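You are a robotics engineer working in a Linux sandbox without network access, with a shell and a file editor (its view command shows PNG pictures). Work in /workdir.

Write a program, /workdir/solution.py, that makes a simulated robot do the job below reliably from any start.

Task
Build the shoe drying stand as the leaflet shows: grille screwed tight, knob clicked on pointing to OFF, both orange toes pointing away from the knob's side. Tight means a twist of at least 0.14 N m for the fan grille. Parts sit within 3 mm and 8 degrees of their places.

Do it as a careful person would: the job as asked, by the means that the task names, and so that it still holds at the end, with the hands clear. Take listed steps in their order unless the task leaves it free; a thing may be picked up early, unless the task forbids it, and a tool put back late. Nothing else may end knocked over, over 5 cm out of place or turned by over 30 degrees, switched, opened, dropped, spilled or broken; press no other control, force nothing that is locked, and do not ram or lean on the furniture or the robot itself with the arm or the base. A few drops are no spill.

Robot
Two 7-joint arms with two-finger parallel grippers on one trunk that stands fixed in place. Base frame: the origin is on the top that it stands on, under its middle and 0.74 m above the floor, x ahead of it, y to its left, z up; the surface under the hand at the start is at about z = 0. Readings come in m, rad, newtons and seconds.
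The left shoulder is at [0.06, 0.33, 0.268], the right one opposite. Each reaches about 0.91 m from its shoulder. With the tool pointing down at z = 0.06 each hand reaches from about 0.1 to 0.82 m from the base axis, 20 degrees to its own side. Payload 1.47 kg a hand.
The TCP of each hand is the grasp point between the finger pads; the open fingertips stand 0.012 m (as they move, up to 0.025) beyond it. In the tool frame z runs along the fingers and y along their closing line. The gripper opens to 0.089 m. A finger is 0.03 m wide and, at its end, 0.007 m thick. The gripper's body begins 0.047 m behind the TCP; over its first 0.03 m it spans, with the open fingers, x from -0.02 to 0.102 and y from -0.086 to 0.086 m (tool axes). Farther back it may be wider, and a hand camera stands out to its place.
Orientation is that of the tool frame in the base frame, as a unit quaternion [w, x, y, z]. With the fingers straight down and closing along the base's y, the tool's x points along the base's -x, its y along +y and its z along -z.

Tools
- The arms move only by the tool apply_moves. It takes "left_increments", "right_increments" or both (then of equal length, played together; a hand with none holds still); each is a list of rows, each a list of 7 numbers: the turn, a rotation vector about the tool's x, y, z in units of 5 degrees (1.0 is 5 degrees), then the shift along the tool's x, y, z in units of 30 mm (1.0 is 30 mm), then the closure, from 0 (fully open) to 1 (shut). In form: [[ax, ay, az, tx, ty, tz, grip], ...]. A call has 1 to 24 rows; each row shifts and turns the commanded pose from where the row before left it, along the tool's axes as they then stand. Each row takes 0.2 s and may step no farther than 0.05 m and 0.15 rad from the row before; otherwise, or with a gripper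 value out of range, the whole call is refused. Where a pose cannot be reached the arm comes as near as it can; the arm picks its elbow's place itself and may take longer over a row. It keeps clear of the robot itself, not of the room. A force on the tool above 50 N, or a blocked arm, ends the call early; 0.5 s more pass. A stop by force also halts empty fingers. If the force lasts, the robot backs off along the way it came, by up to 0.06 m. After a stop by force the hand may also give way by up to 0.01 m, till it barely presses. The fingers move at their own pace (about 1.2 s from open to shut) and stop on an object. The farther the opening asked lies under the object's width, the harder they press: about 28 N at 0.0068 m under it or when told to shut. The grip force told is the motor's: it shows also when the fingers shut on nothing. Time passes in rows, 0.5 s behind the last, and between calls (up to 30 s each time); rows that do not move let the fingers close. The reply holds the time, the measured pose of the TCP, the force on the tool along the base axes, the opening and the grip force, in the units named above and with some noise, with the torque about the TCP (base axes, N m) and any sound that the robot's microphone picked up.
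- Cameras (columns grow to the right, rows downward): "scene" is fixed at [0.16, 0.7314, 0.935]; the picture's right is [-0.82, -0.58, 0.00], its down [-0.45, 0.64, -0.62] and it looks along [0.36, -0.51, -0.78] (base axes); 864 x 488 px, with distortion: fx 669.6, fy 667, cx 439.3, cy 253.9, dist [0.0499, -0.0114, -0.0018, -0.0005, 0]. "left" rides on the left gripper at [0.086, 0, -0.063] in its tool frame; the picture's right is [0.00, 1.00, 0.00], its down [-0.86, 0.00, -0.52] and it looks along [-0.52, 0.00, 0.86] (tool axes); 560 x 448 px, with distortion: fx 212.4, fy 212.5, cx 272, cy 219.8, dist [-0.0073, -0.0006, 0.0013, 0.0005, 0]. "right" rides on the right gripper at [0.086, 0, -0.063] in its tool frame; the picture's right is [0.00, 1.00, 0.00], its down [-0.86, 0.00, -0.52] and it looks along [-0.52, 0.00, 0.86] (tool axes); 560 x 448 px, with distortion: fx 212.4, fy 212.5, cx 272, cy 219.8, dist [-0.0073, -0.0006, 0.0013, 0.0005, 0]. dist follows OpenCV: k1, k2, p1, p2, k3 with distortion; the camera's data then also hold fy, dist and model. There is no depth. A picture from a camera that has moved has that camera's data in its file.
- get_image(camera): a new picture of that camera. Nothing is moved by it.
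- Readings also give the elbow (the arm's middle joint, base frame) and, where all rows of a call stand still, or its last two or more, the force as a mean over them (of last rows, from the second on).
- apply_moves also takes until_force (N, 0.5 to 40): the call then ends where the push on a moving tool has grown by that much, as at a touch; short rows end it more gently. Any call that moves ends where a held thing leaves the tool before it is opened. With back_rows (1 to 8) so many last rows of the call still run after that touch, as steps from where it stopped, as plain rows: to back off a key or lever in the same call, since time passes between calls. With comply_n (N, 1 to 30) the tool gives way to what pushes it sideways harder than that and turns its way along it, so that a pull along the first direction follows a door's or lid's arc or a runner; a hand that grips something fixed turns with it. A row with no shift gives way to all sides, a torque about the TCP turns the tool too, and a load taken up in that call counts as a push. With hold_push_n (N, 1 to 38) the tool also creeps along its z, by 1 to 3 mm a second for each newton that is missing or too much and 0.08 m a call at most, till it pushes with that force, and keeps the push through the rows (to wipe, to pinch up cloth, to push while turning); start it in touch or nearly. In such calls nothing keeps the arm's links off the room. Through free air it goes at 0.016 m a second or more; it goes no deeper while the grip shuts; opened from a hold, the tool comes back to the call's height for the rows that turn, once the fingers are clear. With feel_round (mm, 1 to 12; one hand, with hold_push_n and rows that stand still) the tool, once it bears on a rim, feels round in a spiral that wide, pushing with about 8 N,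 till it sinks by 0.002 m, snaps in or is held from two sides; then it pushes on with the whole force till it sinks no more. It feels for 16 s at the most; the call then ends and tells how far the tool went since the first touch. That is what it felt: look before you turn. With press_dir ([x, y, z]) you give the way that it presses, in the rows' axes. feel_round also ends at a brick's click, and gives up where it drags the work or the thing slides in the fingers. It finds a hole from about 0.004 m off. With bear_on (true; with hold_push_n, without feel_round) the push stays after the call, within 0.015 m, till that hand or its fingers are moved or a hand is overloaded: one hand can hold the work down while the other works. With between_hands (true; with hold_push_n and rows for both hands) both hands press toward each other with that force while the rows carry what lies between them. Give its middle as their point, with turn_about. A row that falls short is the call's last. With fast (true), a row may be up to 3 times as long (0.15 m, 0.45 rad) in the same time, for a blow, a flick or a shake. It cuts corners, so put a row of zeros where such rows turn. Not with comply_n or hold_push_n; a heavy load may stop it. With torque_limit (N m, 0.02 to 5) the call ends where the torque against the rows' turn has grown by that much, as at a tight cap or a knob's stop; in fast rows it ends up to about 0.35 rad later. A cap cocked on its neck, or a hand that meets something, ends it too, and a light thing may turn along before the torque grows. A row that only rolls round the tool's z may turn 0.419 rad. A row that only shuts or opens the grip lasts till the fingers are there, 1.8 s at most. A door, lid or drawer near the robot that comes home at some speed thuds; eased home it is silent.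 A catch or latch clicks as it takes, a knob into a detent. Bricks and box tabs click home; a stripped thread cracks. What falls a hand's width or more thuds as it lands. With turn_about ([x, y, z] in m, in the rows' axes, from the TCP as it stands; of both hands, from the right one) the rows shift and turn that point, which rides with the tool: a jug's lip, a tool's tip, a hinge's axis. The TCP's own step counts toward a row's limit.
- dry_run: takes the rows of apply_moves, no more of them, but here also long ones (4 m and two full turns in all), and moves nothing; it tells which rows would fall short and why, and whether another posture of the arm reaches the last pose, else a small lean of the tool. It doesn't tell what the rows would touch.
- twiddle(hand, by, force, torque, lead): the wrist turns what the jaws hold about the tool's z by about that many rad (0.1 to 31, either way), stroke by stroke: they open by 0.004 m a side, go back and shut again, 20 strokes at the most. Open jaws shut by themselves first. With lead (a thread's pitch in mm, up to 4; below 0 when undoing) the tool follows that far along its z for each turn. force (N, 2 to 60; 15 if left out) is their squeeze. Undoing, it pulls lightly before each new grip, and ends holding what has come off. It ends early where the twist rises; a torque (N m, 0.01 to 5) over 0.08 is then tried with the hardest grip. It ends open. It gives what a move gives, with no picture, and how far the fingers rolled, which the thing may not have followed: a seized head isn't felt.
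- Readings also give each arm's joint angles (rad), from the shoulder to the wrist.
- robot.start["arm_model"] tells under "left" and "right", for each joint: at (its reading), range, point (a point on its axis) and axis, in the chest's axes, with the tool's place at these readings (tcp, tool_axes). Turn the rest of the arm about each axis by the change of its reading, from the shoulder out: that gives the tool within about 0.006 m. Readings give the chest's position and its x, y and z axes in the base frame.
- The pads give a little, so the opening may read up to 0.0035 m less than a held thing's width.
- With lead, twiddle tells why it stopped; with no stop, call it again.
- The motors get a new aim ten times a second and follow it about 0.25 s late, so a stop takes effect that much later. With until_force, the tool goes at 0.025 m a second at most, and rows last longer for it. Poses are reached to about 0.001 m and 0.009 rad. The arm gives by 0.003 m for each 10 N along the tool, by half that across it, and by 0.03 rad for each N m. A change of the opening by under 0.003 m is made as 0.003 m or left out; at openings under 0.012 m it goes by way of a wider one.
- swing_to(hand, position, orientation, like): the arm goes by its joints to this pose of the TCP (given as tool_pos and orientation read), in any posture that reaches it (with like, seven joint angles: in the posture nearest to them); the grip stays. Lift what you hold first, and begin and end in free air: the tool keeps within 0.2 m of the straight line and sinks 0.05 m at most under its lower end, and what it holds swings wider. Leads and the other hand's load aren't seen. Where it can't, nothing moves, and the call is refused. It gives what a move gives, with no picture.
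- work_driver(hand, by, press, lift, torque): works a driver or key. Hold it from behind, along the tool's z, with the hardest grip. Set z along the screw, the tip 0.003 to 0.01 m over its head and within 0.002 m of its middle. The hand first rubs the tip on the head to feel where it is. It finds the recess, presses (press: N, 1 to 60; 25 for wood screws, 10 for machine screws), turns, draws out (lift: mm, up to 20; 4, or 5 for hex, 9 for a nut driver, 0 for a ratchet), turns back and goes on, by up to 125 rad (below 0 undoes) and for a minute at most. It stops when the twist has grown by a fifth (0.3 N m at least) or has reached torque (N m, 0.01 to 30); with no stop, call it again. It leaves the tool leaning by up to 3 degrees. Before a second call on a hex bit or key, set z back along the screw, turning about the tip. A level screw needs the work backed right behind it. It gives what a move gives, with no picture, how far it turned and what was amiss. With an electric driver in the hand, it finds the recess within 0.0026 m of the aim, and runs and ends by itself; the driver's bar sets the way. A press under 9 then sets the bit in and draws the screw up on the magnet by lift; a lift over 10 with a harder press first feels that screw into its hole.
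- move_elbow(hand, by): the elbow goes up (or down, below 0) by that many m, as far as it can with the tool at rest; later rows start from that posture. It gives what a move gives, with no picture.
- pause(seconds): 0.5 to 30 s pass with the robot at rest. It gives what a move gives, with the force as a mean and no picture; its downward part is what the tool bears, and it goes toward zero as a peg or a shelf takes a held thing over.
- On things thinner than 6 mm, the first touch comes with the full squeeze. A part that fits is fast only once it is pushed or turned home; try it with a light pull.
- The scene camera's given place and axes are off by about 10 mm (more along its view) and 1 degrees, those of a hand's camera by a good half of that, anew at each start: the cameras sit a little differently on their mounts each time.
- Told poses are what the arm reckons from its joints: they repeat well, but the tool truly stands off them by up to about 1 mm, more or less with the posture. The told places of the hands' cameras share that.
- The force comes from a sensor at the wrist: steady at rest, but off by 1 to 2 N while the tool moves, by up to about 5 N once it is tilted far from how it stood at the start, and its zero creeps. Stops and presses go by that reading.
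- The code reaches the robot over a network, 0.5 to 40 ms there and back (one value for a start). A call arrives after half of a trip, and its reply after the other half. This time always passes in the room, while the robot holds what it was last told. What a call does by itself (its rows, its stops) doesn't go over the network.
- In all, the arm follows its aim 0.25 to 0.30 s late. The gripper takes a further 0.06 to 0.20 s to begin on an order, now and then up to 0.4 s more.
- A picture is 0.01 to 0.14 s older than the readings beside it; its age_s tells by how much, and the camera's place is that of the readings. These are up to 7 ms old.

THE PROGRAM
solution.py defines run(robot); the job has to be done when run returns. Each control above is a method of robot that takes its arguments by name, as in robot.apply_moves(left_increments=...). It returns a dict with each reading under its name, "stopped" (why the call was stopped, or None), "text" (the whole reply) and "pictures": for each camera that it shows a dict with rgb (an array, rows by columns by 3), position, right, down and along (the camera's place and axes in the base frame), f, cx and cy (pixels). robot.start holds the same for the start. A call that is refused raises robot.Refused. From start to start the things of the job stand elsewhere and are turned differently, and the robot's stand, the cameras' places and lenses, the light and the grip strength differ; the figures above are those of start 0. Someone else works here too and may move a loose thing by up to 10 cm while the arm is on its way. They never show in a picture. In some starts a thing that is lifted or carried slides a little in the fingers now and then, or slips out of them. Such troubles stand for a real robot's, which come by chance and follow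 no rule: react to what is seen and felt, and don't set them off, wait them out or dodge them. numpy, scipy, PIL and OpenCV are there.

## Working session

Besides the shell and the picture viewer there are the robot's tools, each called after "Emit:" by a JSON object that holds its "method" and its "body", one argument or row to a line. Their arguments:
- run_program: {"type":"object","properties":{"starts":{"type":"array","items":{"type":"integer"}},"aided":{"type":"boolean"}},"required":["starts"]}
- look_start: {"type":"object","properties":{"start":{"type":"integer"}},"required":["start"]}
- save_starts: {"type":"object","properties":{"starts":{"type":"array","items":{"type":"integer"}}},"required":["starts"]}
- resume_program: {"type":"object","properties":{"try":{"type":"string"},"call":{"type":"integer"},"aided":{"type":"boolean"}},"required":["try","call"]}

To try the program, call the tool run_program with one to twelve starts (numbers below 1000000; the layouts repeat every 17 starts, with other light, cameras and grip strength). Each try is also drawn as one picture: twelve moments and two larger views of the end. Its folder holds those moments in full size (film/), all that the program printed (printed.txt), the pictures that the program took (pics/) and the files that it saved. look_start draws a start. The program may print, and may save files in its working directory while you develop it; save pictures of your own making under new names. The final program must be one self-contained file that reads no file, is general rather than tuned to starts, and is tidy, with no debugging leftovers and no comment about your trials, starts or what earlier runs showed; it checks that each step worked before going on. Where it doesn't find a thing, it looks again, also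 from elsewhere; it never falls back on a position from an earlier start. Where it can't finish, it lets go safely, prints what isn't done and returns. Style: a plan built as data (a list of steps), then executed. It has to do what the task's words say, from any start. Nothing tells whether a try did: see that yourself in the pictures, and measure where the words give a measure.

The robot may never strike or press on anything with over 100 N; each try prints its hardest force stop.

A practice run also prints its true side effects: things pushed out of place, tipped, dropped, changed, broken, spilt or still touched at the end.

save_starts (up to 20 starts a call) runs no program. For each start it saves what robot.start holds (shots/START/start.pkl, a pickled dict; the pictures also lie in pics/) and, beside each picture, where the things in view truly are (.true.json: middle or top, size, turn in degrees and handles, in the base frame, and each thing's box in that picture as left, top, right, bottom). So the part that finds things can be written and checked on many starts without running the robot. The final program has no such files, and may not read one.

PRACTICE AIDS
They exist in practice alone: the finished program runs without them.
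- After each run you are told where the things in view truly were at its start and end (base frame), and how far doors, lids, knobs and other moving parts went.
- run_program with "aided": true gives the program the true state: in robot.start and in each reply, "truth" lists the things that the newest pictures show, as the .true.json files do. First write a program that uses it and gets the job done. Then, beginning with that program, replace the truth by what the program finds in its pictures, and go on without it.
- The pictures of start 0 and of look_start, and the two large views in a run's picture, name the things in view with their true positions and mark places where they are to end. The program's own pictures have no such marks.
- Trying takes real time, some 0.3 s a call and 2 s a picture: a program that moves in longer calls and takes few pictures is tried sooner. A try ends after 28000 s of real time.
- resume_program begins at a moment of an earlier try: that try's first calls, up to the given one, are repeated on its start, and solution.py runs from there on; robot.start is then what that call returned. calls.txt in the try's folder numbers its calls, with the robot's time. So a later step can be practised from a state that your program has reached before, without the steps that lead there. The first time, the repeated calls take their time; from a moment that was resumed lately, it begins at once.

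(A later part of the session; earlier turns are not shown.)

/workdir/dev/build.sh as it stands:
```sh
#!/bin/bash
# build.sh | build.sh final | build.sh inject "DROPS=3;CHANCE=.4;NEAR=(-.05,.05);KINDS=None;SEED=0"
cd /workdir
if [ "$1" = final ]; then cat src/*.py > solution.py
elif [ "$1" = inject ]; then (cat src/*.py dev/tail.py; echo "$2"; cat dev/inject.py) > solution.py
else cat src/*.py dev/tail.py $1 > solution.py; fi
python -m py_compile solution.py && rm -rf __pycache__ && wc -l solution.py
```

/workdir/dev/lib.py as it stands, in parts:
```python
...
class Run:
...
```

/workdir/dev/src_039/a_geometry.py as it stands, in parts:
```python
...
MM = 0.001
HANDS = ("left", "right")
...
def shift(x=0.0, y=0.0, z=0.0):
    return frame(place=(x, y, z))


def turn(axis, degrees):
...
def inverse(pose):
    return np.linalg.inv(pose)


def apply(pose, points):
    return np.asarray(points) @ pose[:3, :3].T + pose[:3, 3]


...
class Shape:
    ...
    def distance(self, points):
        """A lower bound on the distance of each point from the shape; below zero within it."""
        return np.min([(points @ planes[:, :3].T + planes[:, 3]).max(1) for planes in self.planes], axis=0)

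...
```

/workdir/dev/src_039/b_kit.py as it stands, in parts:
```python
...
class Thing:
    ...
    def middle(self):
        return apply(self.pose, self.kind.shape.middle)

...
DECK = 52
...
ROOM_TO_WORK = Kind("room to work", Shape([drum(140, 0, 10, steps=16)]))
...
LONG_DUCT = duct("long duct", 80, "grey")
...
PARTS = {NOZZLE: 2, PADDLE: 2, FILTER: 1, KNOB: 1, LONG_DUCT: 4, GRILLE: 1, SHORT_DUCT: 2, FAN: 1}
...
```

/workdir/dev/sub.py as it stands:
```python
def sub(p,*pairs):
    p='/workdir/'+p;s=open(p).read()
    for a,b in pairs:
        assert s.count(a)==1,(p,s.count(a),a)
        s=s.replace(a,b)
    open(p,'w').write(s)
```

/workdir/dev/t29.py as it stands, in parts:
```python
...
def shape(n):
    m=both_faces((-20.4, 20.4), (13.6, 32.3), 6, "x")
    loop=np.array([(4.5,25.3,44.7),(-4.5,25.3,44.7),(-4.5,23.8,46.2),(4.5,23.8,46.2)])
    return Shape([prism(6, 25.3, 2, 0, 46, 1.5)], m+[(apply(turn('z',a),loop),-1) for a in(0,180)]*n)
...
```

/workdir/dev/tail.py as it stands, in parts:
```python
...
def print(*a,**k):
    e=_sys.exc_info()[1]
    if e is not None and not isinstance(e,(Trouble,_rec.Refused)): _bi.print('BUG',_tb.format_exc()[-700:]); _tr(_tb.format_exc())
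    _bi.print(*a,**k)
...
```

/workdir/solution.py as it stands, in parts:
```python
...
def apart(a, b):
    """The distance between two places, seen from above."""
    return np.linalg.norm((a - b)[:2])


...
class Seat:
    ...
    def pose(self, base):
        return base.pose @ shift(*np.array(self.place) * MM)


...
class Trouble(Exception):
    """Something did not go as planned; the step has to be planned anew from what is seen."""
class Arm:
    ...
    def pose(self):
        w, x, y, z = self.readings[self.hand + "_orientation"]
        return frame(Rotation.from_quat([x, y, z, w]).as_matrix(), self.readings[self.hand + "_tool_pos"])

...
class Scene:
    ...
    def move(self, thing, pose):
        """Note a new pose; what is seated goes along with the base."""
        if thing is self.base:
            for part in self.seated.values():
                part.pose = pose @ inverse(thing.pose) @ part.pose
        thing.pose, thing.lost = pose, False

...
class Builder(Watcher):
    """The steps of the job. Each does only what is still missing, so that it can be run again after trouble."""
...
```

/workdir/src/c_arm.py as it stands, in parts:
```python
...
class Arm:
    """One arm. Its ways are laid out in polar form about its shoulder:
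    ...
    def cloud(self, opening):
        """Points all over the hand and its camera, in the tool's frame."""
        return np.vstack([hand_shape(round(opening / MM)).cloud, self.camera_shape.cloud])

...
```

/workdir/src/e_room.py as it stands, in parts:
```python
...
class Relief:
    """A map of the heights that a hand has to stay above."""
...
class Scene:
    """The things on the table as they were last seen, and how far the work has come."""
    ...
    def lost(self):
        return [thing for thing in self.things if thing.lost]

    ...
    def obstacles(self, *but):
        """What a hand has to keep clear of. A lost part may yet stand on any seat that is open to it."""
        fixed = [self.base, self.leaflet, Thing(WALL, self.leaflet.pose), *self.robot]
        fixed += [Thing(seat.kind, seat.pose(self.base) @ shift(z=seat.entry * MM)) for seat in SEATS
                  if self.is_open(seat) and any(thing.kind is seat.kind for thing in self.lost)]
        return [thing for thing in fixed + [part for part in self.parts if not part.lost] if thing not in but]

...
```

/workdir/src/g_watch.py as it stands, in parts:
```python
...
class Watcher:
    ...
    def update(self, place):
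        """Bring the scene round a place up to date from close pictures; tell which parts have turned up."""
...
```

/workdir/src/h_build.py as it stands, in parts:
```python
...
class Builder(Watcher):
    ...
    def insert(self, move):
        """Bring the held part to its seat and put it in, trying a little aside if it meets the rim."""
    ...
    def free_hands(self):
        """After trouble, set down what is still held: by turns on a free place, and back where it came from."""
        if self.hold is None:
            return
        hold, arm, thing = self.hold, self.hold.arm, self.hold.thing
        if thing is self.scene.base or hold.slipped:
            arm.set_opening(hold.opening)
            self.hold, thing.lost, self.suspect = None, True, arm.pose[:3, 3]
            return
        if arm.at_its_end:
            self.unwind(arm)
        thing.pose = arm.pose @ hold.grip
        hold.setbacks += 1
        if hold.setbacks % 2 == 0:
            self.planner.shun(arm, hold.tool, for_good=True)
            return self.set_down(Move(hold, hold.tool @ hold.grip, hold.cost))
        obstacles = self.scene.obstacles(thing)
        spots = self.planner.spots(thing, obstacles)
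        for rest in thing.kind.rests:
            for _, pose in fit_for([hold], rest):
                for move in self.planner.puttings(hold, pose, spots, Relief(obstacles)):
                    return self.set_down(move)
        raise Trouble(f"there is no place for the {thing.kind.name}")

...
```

```bash
cd /workdir; grep -n "obstacles(" src/*.py | cut -c1-140; cat src/e_rummage.py
```

```text
src/e_room.py:76:    def obstacles(self, *but):
src/f_plan.py:191:        relief, target, result = Relief(self.scene.obstacles(part)), np.r_[place[:2], part.top + 0.008], []
src/f_plan.py:204:        obstacles, moves = self.scene.obstacles(part), []
src/f_plan.py:275:        obstacles, (upright, *lying) = self.scene.obstacles(part), part.kind.rests
src/f_plan.py:327:        relief, moves = Relief(self.scene.obstacles(base)), []
src/g_watch.py:26:        legs = route(arm, start, goal, cloud, Relief(self.scene.obstacles(hold and hold.thing)))
src/g_watch.py:95:        relief = Relief(self.scene.obstacles())
src/h_build.py:252:        holds = self.planner.holds(part, Relief(self.scene.obstacles(part)), plain=True)
src/h_build.py:290:        obstacles = self.scene.obstacles(thing)
src/h_build.py:334:            move = self.planner.mounting(part, seats[-1:], scene.obstacles(*scene.loose) + built) or (
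src/h_build.py:335:                self.planner.mounting(part, seats[:-1], scene.obstacles(*scene.loose) + [
src/h_build.py:348:            moves = [self.planner.mounting(part, waiting, self.scene.obstacles(part)) for part in parts]


# ---------------------------------------------------------------- finding a part that has fallen

def disc(radius):
    return cv2.getStructuringElement(cv2.MORPH_ELLIPSE, (2 * radius + 1,) * 2)


def come_to_rest(thing):
    """The thing put just into one of its rests on the table or the deck, if it is that near to one; else None."""
    for rest, level in itertools.product(thing.kind.rests, (0, DECK * MM)):
        pose = max(shift(z=level) @ rest @ thing.kind.turns, key=lambda pose: pose[2, :3] @ thing.pose[2, :3])
        pose = turn("z", heading(thing.pose @ inverse(pose))) @ pose
        offset = thing.middle - apply(pose, thing.kind.shape.middle)
        if pose[2, :3] @ thing.pose[2, :3] > 0.98 and abs(offset[2]) < 0.01:
            return Thing(thing.kind, shift(*offset[:2]) @ pose)
    return None


class Rummage(Volume):
    """The search for a part that may lie anyhow, on the table, on the base or against something."""

    def __init__(self, kind, views, scene):
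        self.kind, self.known, self.table = kind, scene.known(), scene.table
        super().__init__(views, self.known, WORK_AREA, 0.004)
        self.ground = Relief(self.known).heights[..., 0]
        colour = "pale" if kind.colour in ("grey", "white") else kind.colour
        self.decks = {view: self.paint_deck(view, scene.base.pose, scene.known(scene.base), colour) for view in views}
        self.colour = np.dstack([self.layer(height, colour) for height in np.arange(0, 0.2, self.cell)])

    @staticmethod
    def paint_deck(view, base_pose, others, colour):
        """The glossy deck is as pale as some parts, so on it these are told by their edges."""
        deck = 1 - view.uncovered([Thing(BARE_DECK, base_pose)])
        bare = view.uncovered([Thing(FITTINGS, base_pose), *others])
        slopes = cv2.morphologyEx(cv2.GaussianBlur(view.channels[..., 0], (0, 0), 1), cv2.MORPH_GRADIENT, disc(1))
        edgy = cv2.erode(cv2.dilate((slopes > 14) & cv2.erode(deck & bare, disc(4)), disc(24)), disc(18))
        shown = edgy if colour == "pale" else view.colours[colour] & view.uncovered(others)
        return deck * view.uncovered([other for other in others if other.top > 0.1]) * (1 + shown)

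    def paint(self, view, mask, height, colour):
        return np.maximum(super().paint(view, mask, height, colour), self.decks[view] * (height > DECK * MM))

    def patches(self):
        """The places near the cameras where most of the part's colour is left over."""
        places = np.moveaxis(np.indices(self.counts), 0, -1) * self.cell + self.corner
        above = np.arange(self.colour.shape[2]) * self.cell - self.ground[cell_of(places)][..., None]
        scores = (ndimage.gaussian_filter(self.colour, 2.5) * (abs(above - 0.01) < 0.035)).max(2)
        eyes = np.array([view.pose[:2, 3] for view in self.views])
        near = (np.linalg.norm(places[:, :, None] - eyes, axis=3) < 0.3).sum(2) > 1
        remoteness = ((places - eyes.mean(0)) ** 2).sum(2) / (25 * eyes.var(0).sum() + 0.02)
        scores *= near * self.table[cell_of(places)] / (1 + remoteness)
        return [np.r_[places[at], 0] for at in summits(scores, 4, 12) if scores[at] > 0.3]

    def lay(self, rotation, place):
        """The part turned so and laid near a place on whatever is there, and how well the colours fit it.
        A place above the table is taken as it is."""
        shape = self.kind.shape
        if place[2] > 0:
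            return Thing(self.kind, frame(rotation, place) @ shift(*-shape.middle)), 1.0
        outer = (shape.cloud[::4] - shape.middle) @ rotation.T
        outer -= 0.004 * unit(outer)
        places = place + block(range(-11, 12), range(-11, 12), [0]) * self.cell
        places[:, 2] = (self.ground[cell_of(places[:, None] + outer)] - outer[:, 2]).max(1)
        inner = places[:, None] + (shape.inner - shape.middle) @ rotation.T - [*self.corner, 0]
        scores = ndimage.map_coordinates(self.colour, inner.T / self.cell, order=0).mean(0)
        return Thing(self.kind, frame(rotation, places[scores.argmax()]) @ shift(*-shape.middle)), scores.max()

    def merit(self, thing, views):
        """How clearly more of its edges are borne out than would be by chance; less if it is sunk or afloat."""
        share, count = support(thing, views, self.known)
        points = apply(thing.pose, self.kind.shape.inner)
        depths = np.min([other.kind.shape.distance(apply(inverse(other.pose), points)) for other in self.known], axis=0)
        depths = np.minimum(depths, points[:, 2])
        return (share - 0.3 - (depths < 0).mean() / 2 - 10 * max(depths.min() - 0.012, 0)) * np.sqrt(count)

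    def explain(self, place):
        """The poses that might account for a patch, each with its merit."""
        kind = self.kind
        tilts = kind.rests + [turn("x", tilt) @ turn("z", angle) for tilt in range(15, 180, 15)
                              for angle in np.arange(0, kind.period or 1, 18 / np.sin(np.radians(tilt)))]
        laid = [self.lay((turn("z", yaw) @ tilt)[:3, :3], place) for tilt in tilts for yaw in range(0, 360, 15)]
        likeliest, best = max(laid, key=lambda entry: entry[1])
        views = best_views(likeliest, self.views, self.known, 4)
        if len(views) < 2:
            return
        blurs = [max(1, round(0.003 / view.pixel_size(likeliest.middle))) for view in views]
        offsets = block(range(-3, 4), range(-3, 4), (-1, 0, 1)) * 0.003
        near = [other for other in self.known if np.linalg.norm(other.middle - place) < other.kind.shape.radius + 0.12]
        scores = np.reshape([slide(trial, views, blurs, near, offsets) if score > 0.65 * best else 0
                             for trial, score in laid], (len(tilts), -1))
        scores *= scores == ndimage.maximum_filter1d(scores + 0, 5, mode="wrap")
        for row in range(len(kind.rests)):
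            scores[row, np.argsort(scores[row])[-2:]] *= 10
        for index in np.argsort(-scores.ravel())[:min(2 * len(kind.rests) + 10, np.count_nonzero(scores))]:
            trial = laid[index][0]
            rough = come_to_rest(trial)
            fit([trial], views, near, (8, 6, 5, 4, 3, 2.5), doubt=ANYHOW, pivot=shift(*trial.middle))
            yield 0.8 * self.merit(trial, views), trial
            for resting in filter(None, [rough, come_to_rest(trial)]):
                fit([resting], views, near, (6, 4, 3, 2.5))
                yield self.merit(resting, views), resting

    def sweep(self, place):
        """The rests on the table round a place, each with its merit. These are found by their edges alone,
        since in some light a part has the colour of the table."""
        offsets = block(range(-16, 17), range(-16, 17), [0]) * 0.003
        for rest in self.kind.rests:
            centred = Thing(self.kind, shift(*(place - apply(rest, self.kind.shape.middle))[:2]) @ rest)
            views = best_views(centred, self.views, [], 4)
            blurs = [max(1, round(0.003 / view.pixel_size(place))) for view in views]
            trials = [turned(centred, yaw) for yaw in range(0, 360, 15) if len(views) > 1]
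            for trial in sorted(trials, key=lambda trial: -slide(trial, views, blurs, [], offsets))[:3]:
                fit([trial], views, self.known, (8, 6, 4, 3, 2.5))
                if sum(view.sees(trial.middle, self.known)[0] for view in views) > 1:
                    yield 0.8 * self.merit(trial, views), trial

    def find(self, part):
        """The pose that a part most likely has now, or None if it is not to be seen."""
        unmoved = Thing(part.kind, part.pose)
        views = best_views(unmoved, self.views, self.known, 4)
        fit([unmoved], views, self.known, (6, 4, 3, 2.5))
        findings = [(2.2, None), (1.3 * self.merit(unmoved, views), unmoved)]
        places = self.patches() + [part.middle] * bool(part.middle[2] > DECK * MM)
        for number, (method, place) in enumerate(itertools.product((self.explain, self.sweep), places)):
            if number == 0 or max(merit for merit, _ in findings) < 5:
                findings += method(place)
        found = max(findings, key=lambda finding: finding[0])[1]
        if found and part.kind is FILTER and found.pose[2, 2] < -0.1:       # it is the same either way up
            return found.pose @ shift(*2 * FILTER.shape.middle) @ FLIP
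        return found and found.pose
```

```bash
cd /workdir; cat > /tmp/e.py <<'E'
import sys; sys.path.insert(0,'dev')
from sub import sub
sub('src/e_room.py',
('''A lost part may yet stand on any seat that is open to it."""''','''A lost part may yet stand where it stood, or on a seat open to it."""'''),
('''        return [thing for thing in fixed + [part for part in self.parts if not part.lost] if thing not in but]''',
'''        parts = [part for part in self.parts if not part.lost or part.middle[2] < DECK * MM]
        return [thing for thing in fixed + parts if thing not in but]'''))
sub('src/h_build.py',
('''        spots = self.planner.spots(thing, obstacles)
''','''        rooms = [Thing(ROOM_TO_WORK, shift(*lost.middle[:2])) for lost in self.scene.lost]
        spots = self.planner.spots(thing, obstacles + rooms)
'''))
E
python /tmp/e.py; cd dev; cat > t33.py <<'E'
from lib import *
print(DECK,[(k.name,k.shape.middle[2]) for k in PARTS])
R=Run('046_start145');rd=dict(R.start)
arms=[Arm(None,h,rd) for h in HANDS]
sc=Scene(arms);print(Relief(sc.obstacles()).heights[...,0].max(), (Relief(sc.obstacles()).heights[...,0]>.003).sum(),(Relief(sc.robot).heights[...,0]>.003).sum())
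for n,k,r in R.L[:333]:
    if isinstance(r,dict): rd.update(r)
a=arms[1];d=Thing(LONG_DUCT,shift(.386,-.067)@turn('z',64))
print('clearance mm',1000*LONG_DUCT.shape.distance(apply(inverse(d.pose)@a.pose,a.cloud(a.opening))).min())
E
python t33.py
```

```text
52 [('nozzle', np.float64(0.0292)), ('paddle', np.float64(0.04)), ('filter', np.float64(0.023)), ('knob', np.float64(0.009175)), ('long duct', np.float64(0.0484)), ('grille', np.float64(0.01115)), ('short duct', np.float64(0.0359)), ('fan wheel', np.float64(0.0171))]
0.903 6829 6829
clearance mm -5.25679238389945
```

```bash
cd /workdir; cat > dev/putback.py <<'E'

# practice: doubt a neighbour while a part is held, sometimes twice over
_c3=Builder.carry; _r3=np.random.default_rng(5); _n3=[4]
def _carry3(s,move):
    v=_c3(s,move); h=s.hold; u=(_r3.random()+abs(s.scene.base.pose[0,3])*1e4)%1
    if (h.setbacks==0 and _n3[0]>0 and u<(.15 if move.seat else .4)) or (h.setbacks==1 and u<.6):
        _n3[0]-=h.setbacks==0
        near=sorted((p for p in s.scene.loose if p is not h.thing),key=lambda p:apart(p.middle,h.arm.pose[:3,3]))[:1]
        for p in near: p.lost=True; s.suspect=p.middle
        raise Trouble(f'doubt {h.setbacks}')
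    return v
Builder.carry=_carry3
E
dev/build.sh inject "DROPS=2;CHANCE=.2;NEAR=(.03,.3);KINDS=None;SEED=11"; cat dev/putback.py >> solution.py
```

```text
2468 solution.py
```

Emit:
{"method": "run_program", "body": {
  "starts": [146,147,148,149,150,151],
  "aided": true
}}

```text
start 146: the program ran to its end; ended at 1831 s after 995 calls; force stops 0; side effects: none; picture: runs/047_start146/film.png
truly, at the start (base frame, m): drying stand base middle [0.636, 0.043, 0.039], turned -94.0 degrees; long air duct middle [0.552, 0.365, 0.048], turned 17.0 degrees; long air duct middle [0.661, -0.391, 0.048], turned -151.0 degrees; long air duct middle [0.511, 0.451, 0.048], turned 17.0 degrees; long air duct middle [0.481, -0.048, 0.048], turned -156.0 degrees; short air duct middle [0.436, 0.312, 0.036], turned -69.0 degrees; shoe nozzle middle [0.707, 0.392, 0.029], turned 123.0 degrees; glove paddle middle [0.574, 0.25, 0.04], turned -158.0 degrees; short air duct middle [0.546, -0.195, 0.036], turned 100.0 degrees; shoe nozzle middle [0.465, -0.307, 0.029], turned 127.0 degrees; glove paddle middle [0.413, -0.174, 0.04], turned 30.0 degrees; fan wheel middle [0.388, 0.122, 0.017], turned -151.0 degrees; odor filter middle [0.78, -0.082, 0.023], turned 110.0 degrees; fan grille middle [0.399, -0.021, 0.011], turned 142.0 degrees; timer knob middle [0.695, -0.266, 0.009], turned 35.0 degrees
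truly, at the end (base frame, m): drying stand base middle [0.586, 0.034, 0.039], turned -93.0 degrees; long air duct middle [0.635, 0.094, 0.1], turned -93.0 degrees; long air duct middle [0.629, -0.03, 0.1], turned -93.0 degrees; long air duct middle [0.552, 0.166, 0.1], turned -3.0 degrees; long air duct middle [0.539, -0.093, 0.1], turned 177.0 degrees; short air duct middle [0.635, 0.094, 0.168], turned -93.0 degrees; shoe nozzle middle [0.649, 0.094, 0.216], turned -93.0 degrees; glove paddle middle [0.539, -0.093, 0.172], turned 87.0 degrees; short air duct middle [0.629, -0.03, 0.168], turned 177.0 degrees; shoe nozzle middle [0.643, -0.031, 0.216], turned -93.0 degrees; glove paddle middle [0.552, 0.165, 0.172], turned 87.0 degrees; fan wheel middle [0.553, 0.036, 0.069], turned -155.0 degrees; odor filter middle [0.553, 0.108, 0.075], turned 87.0 degrees; fan grille middle [0.554, 0.036, 0.082], turned 104.0 degrees; timer knob middle [0.537, -0.033, 0.061], turned -93.0 degrees
Trouble at 'lay out the parts that are hard to get at': doubt 0
drop rear long duct: Trouble at 'put the long ducts on the base': injected
drop rear long duct: Trouble at 'put the long ducts on the base': injected
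Trouble at 'put the long ducts on the base': doubt 0
Trouble at 'have both hands free': doubt 1
Trouble at 'put the nozzles on the short ducts, toes away from the knob's side': doubt 0
Trouble at 'put the paddles on the front long ducts': doubt 0
Trouble at 'have both hands free': doubt 1
The stand is built.
CHECK worst 1.3 mm 0 deg
elbow 0.39 t=1831 cpu 250s calls 994 pics 193

start 147: the program ran to its end; ended at 723 s after 407 calls; force stops 0; side effects: none; picture: runs/047_start147/film.png
truly, at the start (base frame, m): drying stand base middle [0.752, -0.074, 0.039], turned -2.0 degrees; long air duct middle [0.533, 0.141, 0.048], turned -39.0 degrees; long air duct middle [0.788, -0.252, 0.048], turned 156.0 degrees; long air duct middle [0.458, 0.142, 0.048], turned -54.0 degrees; long air duct middle [0.315, -0.299, 0.048], turned -63.0 degrees; short air duct middle [0.344, 0.168, 0.036], turned 113.0 degrees; shoe nozzle middle [0.583, 0.067, 0.029], turned 65.0 degrees; glove paddle middle [0.499, 0.314, 0.04], turned 83.0 degrees; short air duct middle [0.718, -0.232, 0.036], turned 26.0 degrees; shoe nozzle middle [0.348, -0.028, 0.029], turned 35.0 degrees; glove paddle middle [0.624, -0.352, 0.04], turned 35.0 degrees; fan wheel middle [0.59, 0.258, 0.017], turned -67.0 degrees; odor filter middle [0.313, -0.157, 0.023], turned -173.0 degrees; fan grille middle [0.45, -0.047, 0.011], turned -23.0 degrees; timer knob middle [0.618, -0.233, 0.009], turned 124.0 degrees
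truly, at the end (base frame, m): drying stand base middle [0.568, -0.096, 0.039], turned -9.0 degrees; long air duct middle [0.533, 0.141, 0.048], turned -39.0 degrees; long air duct middle [0.326, 0.078, 0.048], turned -120.0 degrees; long air duct middle [0.458, 0.142, 0.048], turned -54.0 degrees; long air duct middle [0.315, -0.299, 0.048], turned -63.0 degrees; short air duct middle [0.344, 0.168, 0.036], turned 113.0 degrees; shoe nozzle middle [0.583, 0.067, 0.029], turned 65.0 degrees; glove paddle middle [0.499, 0.314, 0.04], turned 83.0 degrees; short air duct middle [0.427, 0.051, 0.036], turned 120.0 degrees; shoe nozzle middle [0.348, -0.028, 0.029], turned 35.0 degrees; glove paddle middle [0.624, -0.352, 0.04], turned 35.0 degrees; fan wheel middle [0.563, -0.127, 0.069], turned -120.0 degrees; odor filter middle [0.313, -0.157, 0.023], turned -173.0 degrees; fan grille middle [0.563, -0.128, 0.082], turned -75.0 degrees; timer knob middle [0.618, -0.233, 0.009], turned 124.0 degrees
Trouble at 'screw the grille tight': the grille is not screwed down
Trouble at 'screw the grille tight': the grille is not screwed down
Trouble at 'screw the grille tight': the grille does not sit rightly
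Trouble at 'screw the grille tight': the grille does not sit rightly
Trouble at 'screw the grille tight': the grille does not sit rightly
Trouble at 'screw the grille tight': the grille does not sit rightly
Trouble at 'screw the grille tight': the grille does not sit rightly
Trouble at 'screw the grille tight': the grille does not sit rightly
Trouble at 'screw the grille tight': the grille does not sit rightly
Trouble at 'screw the grille tight': the grille does not sit rightly
Not done: screw the grille tight; set the knob on its shaft; point the knob to OFF; click the knob on; see that the knob still points to OFF; put the filter in its slot; see that the filter sits straight; put the long ducts on the base; put the short ducts on the rear long ducts; put the nozzles on the short ducts, toes away from the knob's side; put the paddles on the front long ducts; check the stand; take the hands away
CHECK worst 339.9 mm 133 deg; knob [  0.8 -82.5 -52. ] yaw 133 tilt 0; filter [-170.3  -64.1  -52. ] yaw 16 tilt 0; rear long duct [ -9.6 182.6 -52.4] yaw -30 tilt 0; rear long duct [-133.6  182.6  -52.4] yaw -30 tilt 0; front long duct [ -88.1 -200.1  -52.4] yaw 36 tilt 0; front long duct [-201.6  268.6  -52.4] yaw -30 tilt 0; short duct [-100.3   77.1 -131.9] yaw 39 tilt 0; short duct [-224.3   77.1 -131.9] yaw 39 tilt 0; nozzle [  51.3  103.1 -187.1] yaw 74 tilt 0; nozzle [ -72.7  103.1 -187.1] yaw 74 tilt 0; paddle [ 225.4 -204.1 -132. ] yaw 44 tilt 0; paddle [ -34.6 -204.1 -132. ] yaw 44 tilt 0
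elbow 0.39 t=723 cpu 44s calls 406 pics 98

start 148: the program ran to its end; ended at 1869 s after 1073 calls; force stops 0; side effects: none; picture: runs/047_start148/film.png
truly, at the start (base frame, m): drying stand base middle [0.722, -0.148, 0.039], turned 179.0 degrees; long air duct middle [0.541, 0.109, 0.048], turned 99.0 degrees; long air duct middle [0.361, -0.062, 0.048], turned 72.0 degrees; long air duct middle [0.638, 0.206, 0.048], turned 24.0 degrees; long air duct middle [0.78, -0.309, 0.048], turned -94.0 degrees; short air duct middle [0.283, 0.082, 0.036], turned -40.0 degrees; shoe nozzle middle [0.753, 0.378, 0.029], turned -162.0 degrees; glove paddle middle [0.633, 0.3, 0.04], turned 95.0 degrees; short air duct middle [0.489, -0.188, 0.036], turned -55.0 degrees; shoe nozzle middle [0.459, -0.338, 0.029], turned -122.0 degrees; glove paddle middle [0.271, -0.184, 0.04], turned -96.0 degrees; fan wheel middle [0.479, 0.101, 0.017], turned 81.0 degrees; odor filter middle [0.396, -0.207, 0.023], turned 78.0 degrees; fan grille middle [0.549, 0.01, 0.011], turned 102.0 degrees; timer knob middle [0.46, -0.069, 0.009], turned 110.0 degrees
truly, at the end (base frame, m): drying stand base middle [0.558, -0.181, 0.039], turned -177.0 degrees; long air duct middle [0.426, -0.15, 0.1], turned 3.0 degrees; long air duct middle [0.499, -0.231, 0.1], turned 3.0 degrees; long air duct middle [0.685, -0.134, 0.1], turned 3.0 degrees; long air duct middle [0.623, -0.224, 0.1], turned -87.0 degrees; short air duct middle [0.622, -0.224, 0.168], turned -177.0 degrees; shoe nozzle middle [0.499, -0.246, 0.216], turned -177.0 degrees; glove paddle middle [0.685, -0.134, 0.172], turned -177.0 degrees; short air duct middle [0.499, -0.231, 0.168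], turned -87.0 degrees; shoe nozzle middle [0.623, -0.238, 0.216], turned -177.0 degrees; glove paddle middle [0.425, -0.15, 0.172], turned -177.0 degrees; fan wheel middle [0.556, -0.15, 0.069], turned -54.0 degrees; odor filter middle [0.628, -0.141, 0.075], turned -176.0 degrees; fan grille middle [0.556, -0.149, 0.082], turned 77.0 degrees; timer knob middle [0.486, -0.141, 0.061], turned -176.0 degrees
Trouble at 'lay out the parts that are hard to get at': doubt 0
Trouble at 'have both hands free': doubt 1
Trouble at 'lay out the parts that are hard to get at': doubt 0
Trouble at 'have both hands free': doubt 1
Trouble at 'put the long ducts on the base': doubt 0
Trouble at 'have both hands free': doubt 1
Trouble at 'put the short ducts on the rear long ducts': doubt 0
Trouble at 'have both hands free': doubt 1
The stand is built.
CHECK worst 2.4 mm 1 deg; paddle [ 1.2  2.1 -0. ] yaw 0 tilt 0
elbow 0.38 t=1869 cpu 360s calls 1072 pics 227

start 149: the program ran to its end; ended at 2071 s after 1119 calls; force stops 0; side effects: none; picture: runs/047_start149/film.png
truly, at the start (base frame, m): drying stand base middle [0.683, -0.03, 0.039], turned -92.0 degrees; long air duct middle [0.853, 0.047, 0.048], turned -122.0 degrees; long air duct middle [0.847, -0.116, 0.048], turned -86.0 degrees; long air duct middle [0.584, 0.355, 0.048], turned 66.0 degrees; long air duct middle [0.844, -0.195, 0.048], turned 136.0 degrees; short air duct middle [0.523, 0.075, 0.036], turned 23.0 degrees; shoe nozzle middle [0.735, 0.375, 0.029], turned -170.0 degrees; glove paddle middle [0.717, 0.229, 0.04], turned -79.0 degrees; short air duct middle [0.918, -0.173, 0.036], turned -106.0 degrees; shoe nozzle middle [0.703, -0.36, 0.029], turned 170.0 degrees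; glove paddle middle [0.623, -0.488, 0.04], turned -117.0 degrees; fan wheel middle [0.637, 0.275, 0.017], turned -61.0 degrees; odor filter middle [0.702, -0.262, 0.023], turned 106.0 degrees; fan grille middle [0.542, -0.008, 0.011], turned 160.0 degrees; timer knob middle [0.571, -0.253, 0.009], turned -57.0 degrees
truly, at the end (base frame, m): drying stand base middle [0.598, -0.003, 0.039], turned -97.0 degrees; long air duct middle [0.636, -0.07, 0.1], turned 173.0 degrees; long air duct middle [0.574, 0.131, 0.1], turned -7.0 degrees; long air duct middle [0.651, 0.053, 0.1], turned 83.0 degrees; long air duct middle [0.542, -0.127, 0.1], turned -98.0 degrees; short air duct middle [0.652, 0.052, 0.168], turned 83.0 degrees; shoe nozzle middle [0.665, 0.05, 0.216], turned -97.0 degrees; glove paddle middle [0.574, 0.131, 0.172], turned -98.0 degrees; short air duct middle [0.636, -0.07, 0.168], turned -97.0 degrees; shoe nozzle middle [0.65, -0.073, 0.216], turned -98.0 degrees; glove paddle middle [0.541, -0.127, 0.172], turned -98.0 degrees; fan wheel middle [0.566, 0.002, 0.069], turned -26.0 degrees; odor filter middle [0.571, 0.074, 0.075], turned 83.0 degrees; fan grille middle [0.566, 0.001, 0.082], turned 156.0 degrees; timer knob middle [0.544, -0.066, 0.061], turned -94.0 degrees
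Trouble at 'have the base within reach': the grille is not where it was
Trouble at 'have the base within reach': doubt 0
Trouble at 'have both hands free': doubt 1
Trouble at 'lay out the parts that are hard to get at': doubt 0
Trouble at 'have both hands free': doubt 1
Trouble at 'lay out the parts that are hard to get at': doubt 0
Trouble at 'have both hands free': doubt 1
Trouble at 'lay out the parts that are hard to get at': doubt 0
drop nozzle: Trouble at 'put the nozzles on the short ducts, toes away from the knob's side': injected
The stand is built.
CHECK worst 1.5 mm 3 deg
elbow 0.27 t=2071 cpu 385s calls 1118 pics 235

start 150: the program ran to its end; ended at 2448 s after 1330 calls; force stops 0; side effects: none; picture: runs/047_start150/film.png
truly, at the start (base frame, m): drying stand base middle [0.693, -0.014, 0.039], turned -89.0 degrees; long air duct middle [0.664, 0.238, 0.048], turned 53.0 degrees; long air duct middle [0.57, -0.436, 0.048], turned 42.0 degrees; long air duct middle [0.716, 0.327, 0.048], turned 65.0 degrees; long air duct middle [0.695, -0.226, 0.048], turned 139.0 degrees; short air duct middle [0.558, 0.354, 0.036], turned -49.0 degrees; shoe nozzle middle [0.552, -0.154, 0.029], turned -165.0 degrees; glove paddle middle [0.518, 0.18, 0.04], turned 152.0 degrees; short air duct middle [0.496, -0.348, 0.036], turned 59.0 degrees; shoe nozzle middle [0.835, -0.051, 0.029], turned -29.0 degrees; glove paddle middle [0.479, -0.222, 0.04], turned 69.0 degrees; fan wheel middle [0.543, 0.285, 0.017], turned 87.0 degrees; odor filter middle [0.578, 0.19, 0.023], turned -17.0 degrees; fan grille middle [0.476, 0.073, 0.011], turned -20.0 degrees; timer knob middle [0.568, 0.041, 0.009], turned 121.0 degrees
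truly, at the end (base frame, m): drying stand base middle [0.575, -0.026, 0.039], turned -91.0 degrees; long air duct middle [0.622, 0.035, 0.1], turned -1.0 degrees; long air duct middle [0.532, -0.155, 0.1], turned 89.0 degrees; long air duct middle [0.538, 0.105, 0.1], turned -1.0 degrees; long air duct middle [0.619, -0.089, 0.1], turned 89.0 degrees; short air duct middle [0.622, 0.034, 0.168], turned -1.0 degrees; shoe nozzle middle [0.633, -0.09, 0.216], turned -91.0 degrees; glove paddle middle [0.531, -0.156, 0.172], turned 88.0 degrees; short air duct middle [0.619, -0.089, 0.168], turned 89.0 degrees; shoe nozzle middle [0.636, 0.034, 0.216], turned -91.0 degrees; glove paddle middle [0.538, 0.105, 0.172], turned 89.0 degrees; fan wheel middle [0.543, -0.025, 0.069], turned 91.0 degrees; odor filter middle [0.541, 0.047, 0.075], turned 89.0 degrees; fan grille middle [0.543, -0.025, 0.082], turned -56.0 degrees; timer knob middle [0.528, -0.095, 0.061], turned -89.0 degrees
Trouble at 'have the base within reach': doubt 0
Trouble at 'have both hands free': doubt 1
Trouble at 'lay out the parts that are hard to get at': doubt 0
Trouble at 'put the fan wheel on its pin': doubt 0
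Trouble at 'have both hands free': doubt 1
drop knob: Trouble at 'set the knob on its shaft': injected
Trouble at 'set the knob on its shaft': doubt 0
Trouble at 'put the filter in its slot': the left arm stopped in row 1 (left hand): the held thing left the tool
drop front long duct: Trouble at 'put the long ducts on the base': injected
Trouble at 'put the long ducts on the base': the right arm stopped in row 8 (right hand): the held thing left the tool
The stand is built.
CHECK worst 1.9 mm 179 deg; filter [-0.4  0.7 -0. ] yaw 0 tilt 179
elbow 0.31 t=2448 cpu 397s calls 1329 pics 274

start 151: the program ran to its end; ended at 1897 s after 1079 calls; force stops 0; side effects: none; picture: runs/047_start151/film.png
truly, at the start (base frame, m): drying stand base middle [0.631, -0.01, 0.039], turned -9.0 degrees; long air duct middle [0.555, 0.38, 0.048], turned -7.0 degrees; long air duct middle [0.295, -0.01, 0.048], turned -55.0 degrees; long air duct middle [0.44, 0.375, 0.048], turned -81.0 degrees; long air duct middle [0.569, -0.162, 0.048], turned 133.0 degrees; short air duct middle [0.414, 0.095, 0.036], turned -172.0 degrees; shoe nozzle middle [0.379, 0.289, 0.029], turned -147.0 degrees; glove paddle middle [0.231, 0.062, 0.04], turned -85.0 degrees; short air duct middle [0.777, -0.161, 0.036], turned 143.0 degrees; shoe nozzle middle [0.341, -0.34, 0.029], turned 85.0 degrees; glove paddle middle [0.337, -0.105, 0.04], turned -173.0 degrees; fan wheel middle [0.396, 0.191, 0.017], turned 1.0 degrees; odor filter middle [0.682, -0.184, 0.023], turned 55.0 degrees; fan grille middle [0.523, 0.191, 0.011], turned -68.0 degrees; timer knob middle [0.418, -0.037, 0.009], turned 130.0 degrees
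truly, at the end (base frame, m): drying stand base middle [0.553, -0.019, 0.039], turned -19.0 degrees; long air duct middle [0.626, 0.004, 0.1], turned -109.0 degrees; long air duct middle [0.509, 0.044, 0.1], turned -19.0 degrees; long air duct middle [0.417, -0.015, 0.1], turned -109.0 degrees; long air duct middle [0.663, -0.099, 0.1], turned 71.0 degrees; short air duct middle [0.508, 0.045, 0.168], turned -109.0 degrees; shoe nozzle middle [0.513, 0.058, 0.216], turned -19.0 degrees; glove paddle middle [0.416, -0.014, 0.172], turned -19.0 degrees; short air duct middle [0.626, 0.005, 0.168], turned -109.0 degrees; shoe nozzle middle [0.63, 0.018, 0.216], turned -19.0 degrees; glove paddle middle [0.662, -0.099, 0.172], turned 161.0 degrees; fan wheel middle [0.542, -0.05, 0.069], turned -28.0 degrees; odor filter middle [0.474, -0.03, 0.075], turned 161.0 degrees; fan grille middle [0.542, -0.049, 0.082], turned 104.0 degrees; timer knob middle [0.605, -0.084, 0.061], turned -18.0 degrees
Trouble at 'have the base within reach': doubt 0
Trouble at 'have both hands free': doubt 1
Trouble at 'lay out the parts that are hard to get at': doubt 0
Trouble at 'have both hands free': doubt 1
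drop grille: Trouble at 'set the grille on the housing': injected
drop knob: Trouble at 'set the knob on its shaft': injected
Trouble at 'put the long ducts on the base': doubt 0
Trouble at 'have both hands free': doubt 1
Trouble at 'put the long ducts on the base': doubt 0
The stand is built.
CHECK worst 1.4 mm 1 deg
elbow 0.34 t=1897 cpu 270s calls 1078 pics 236
```

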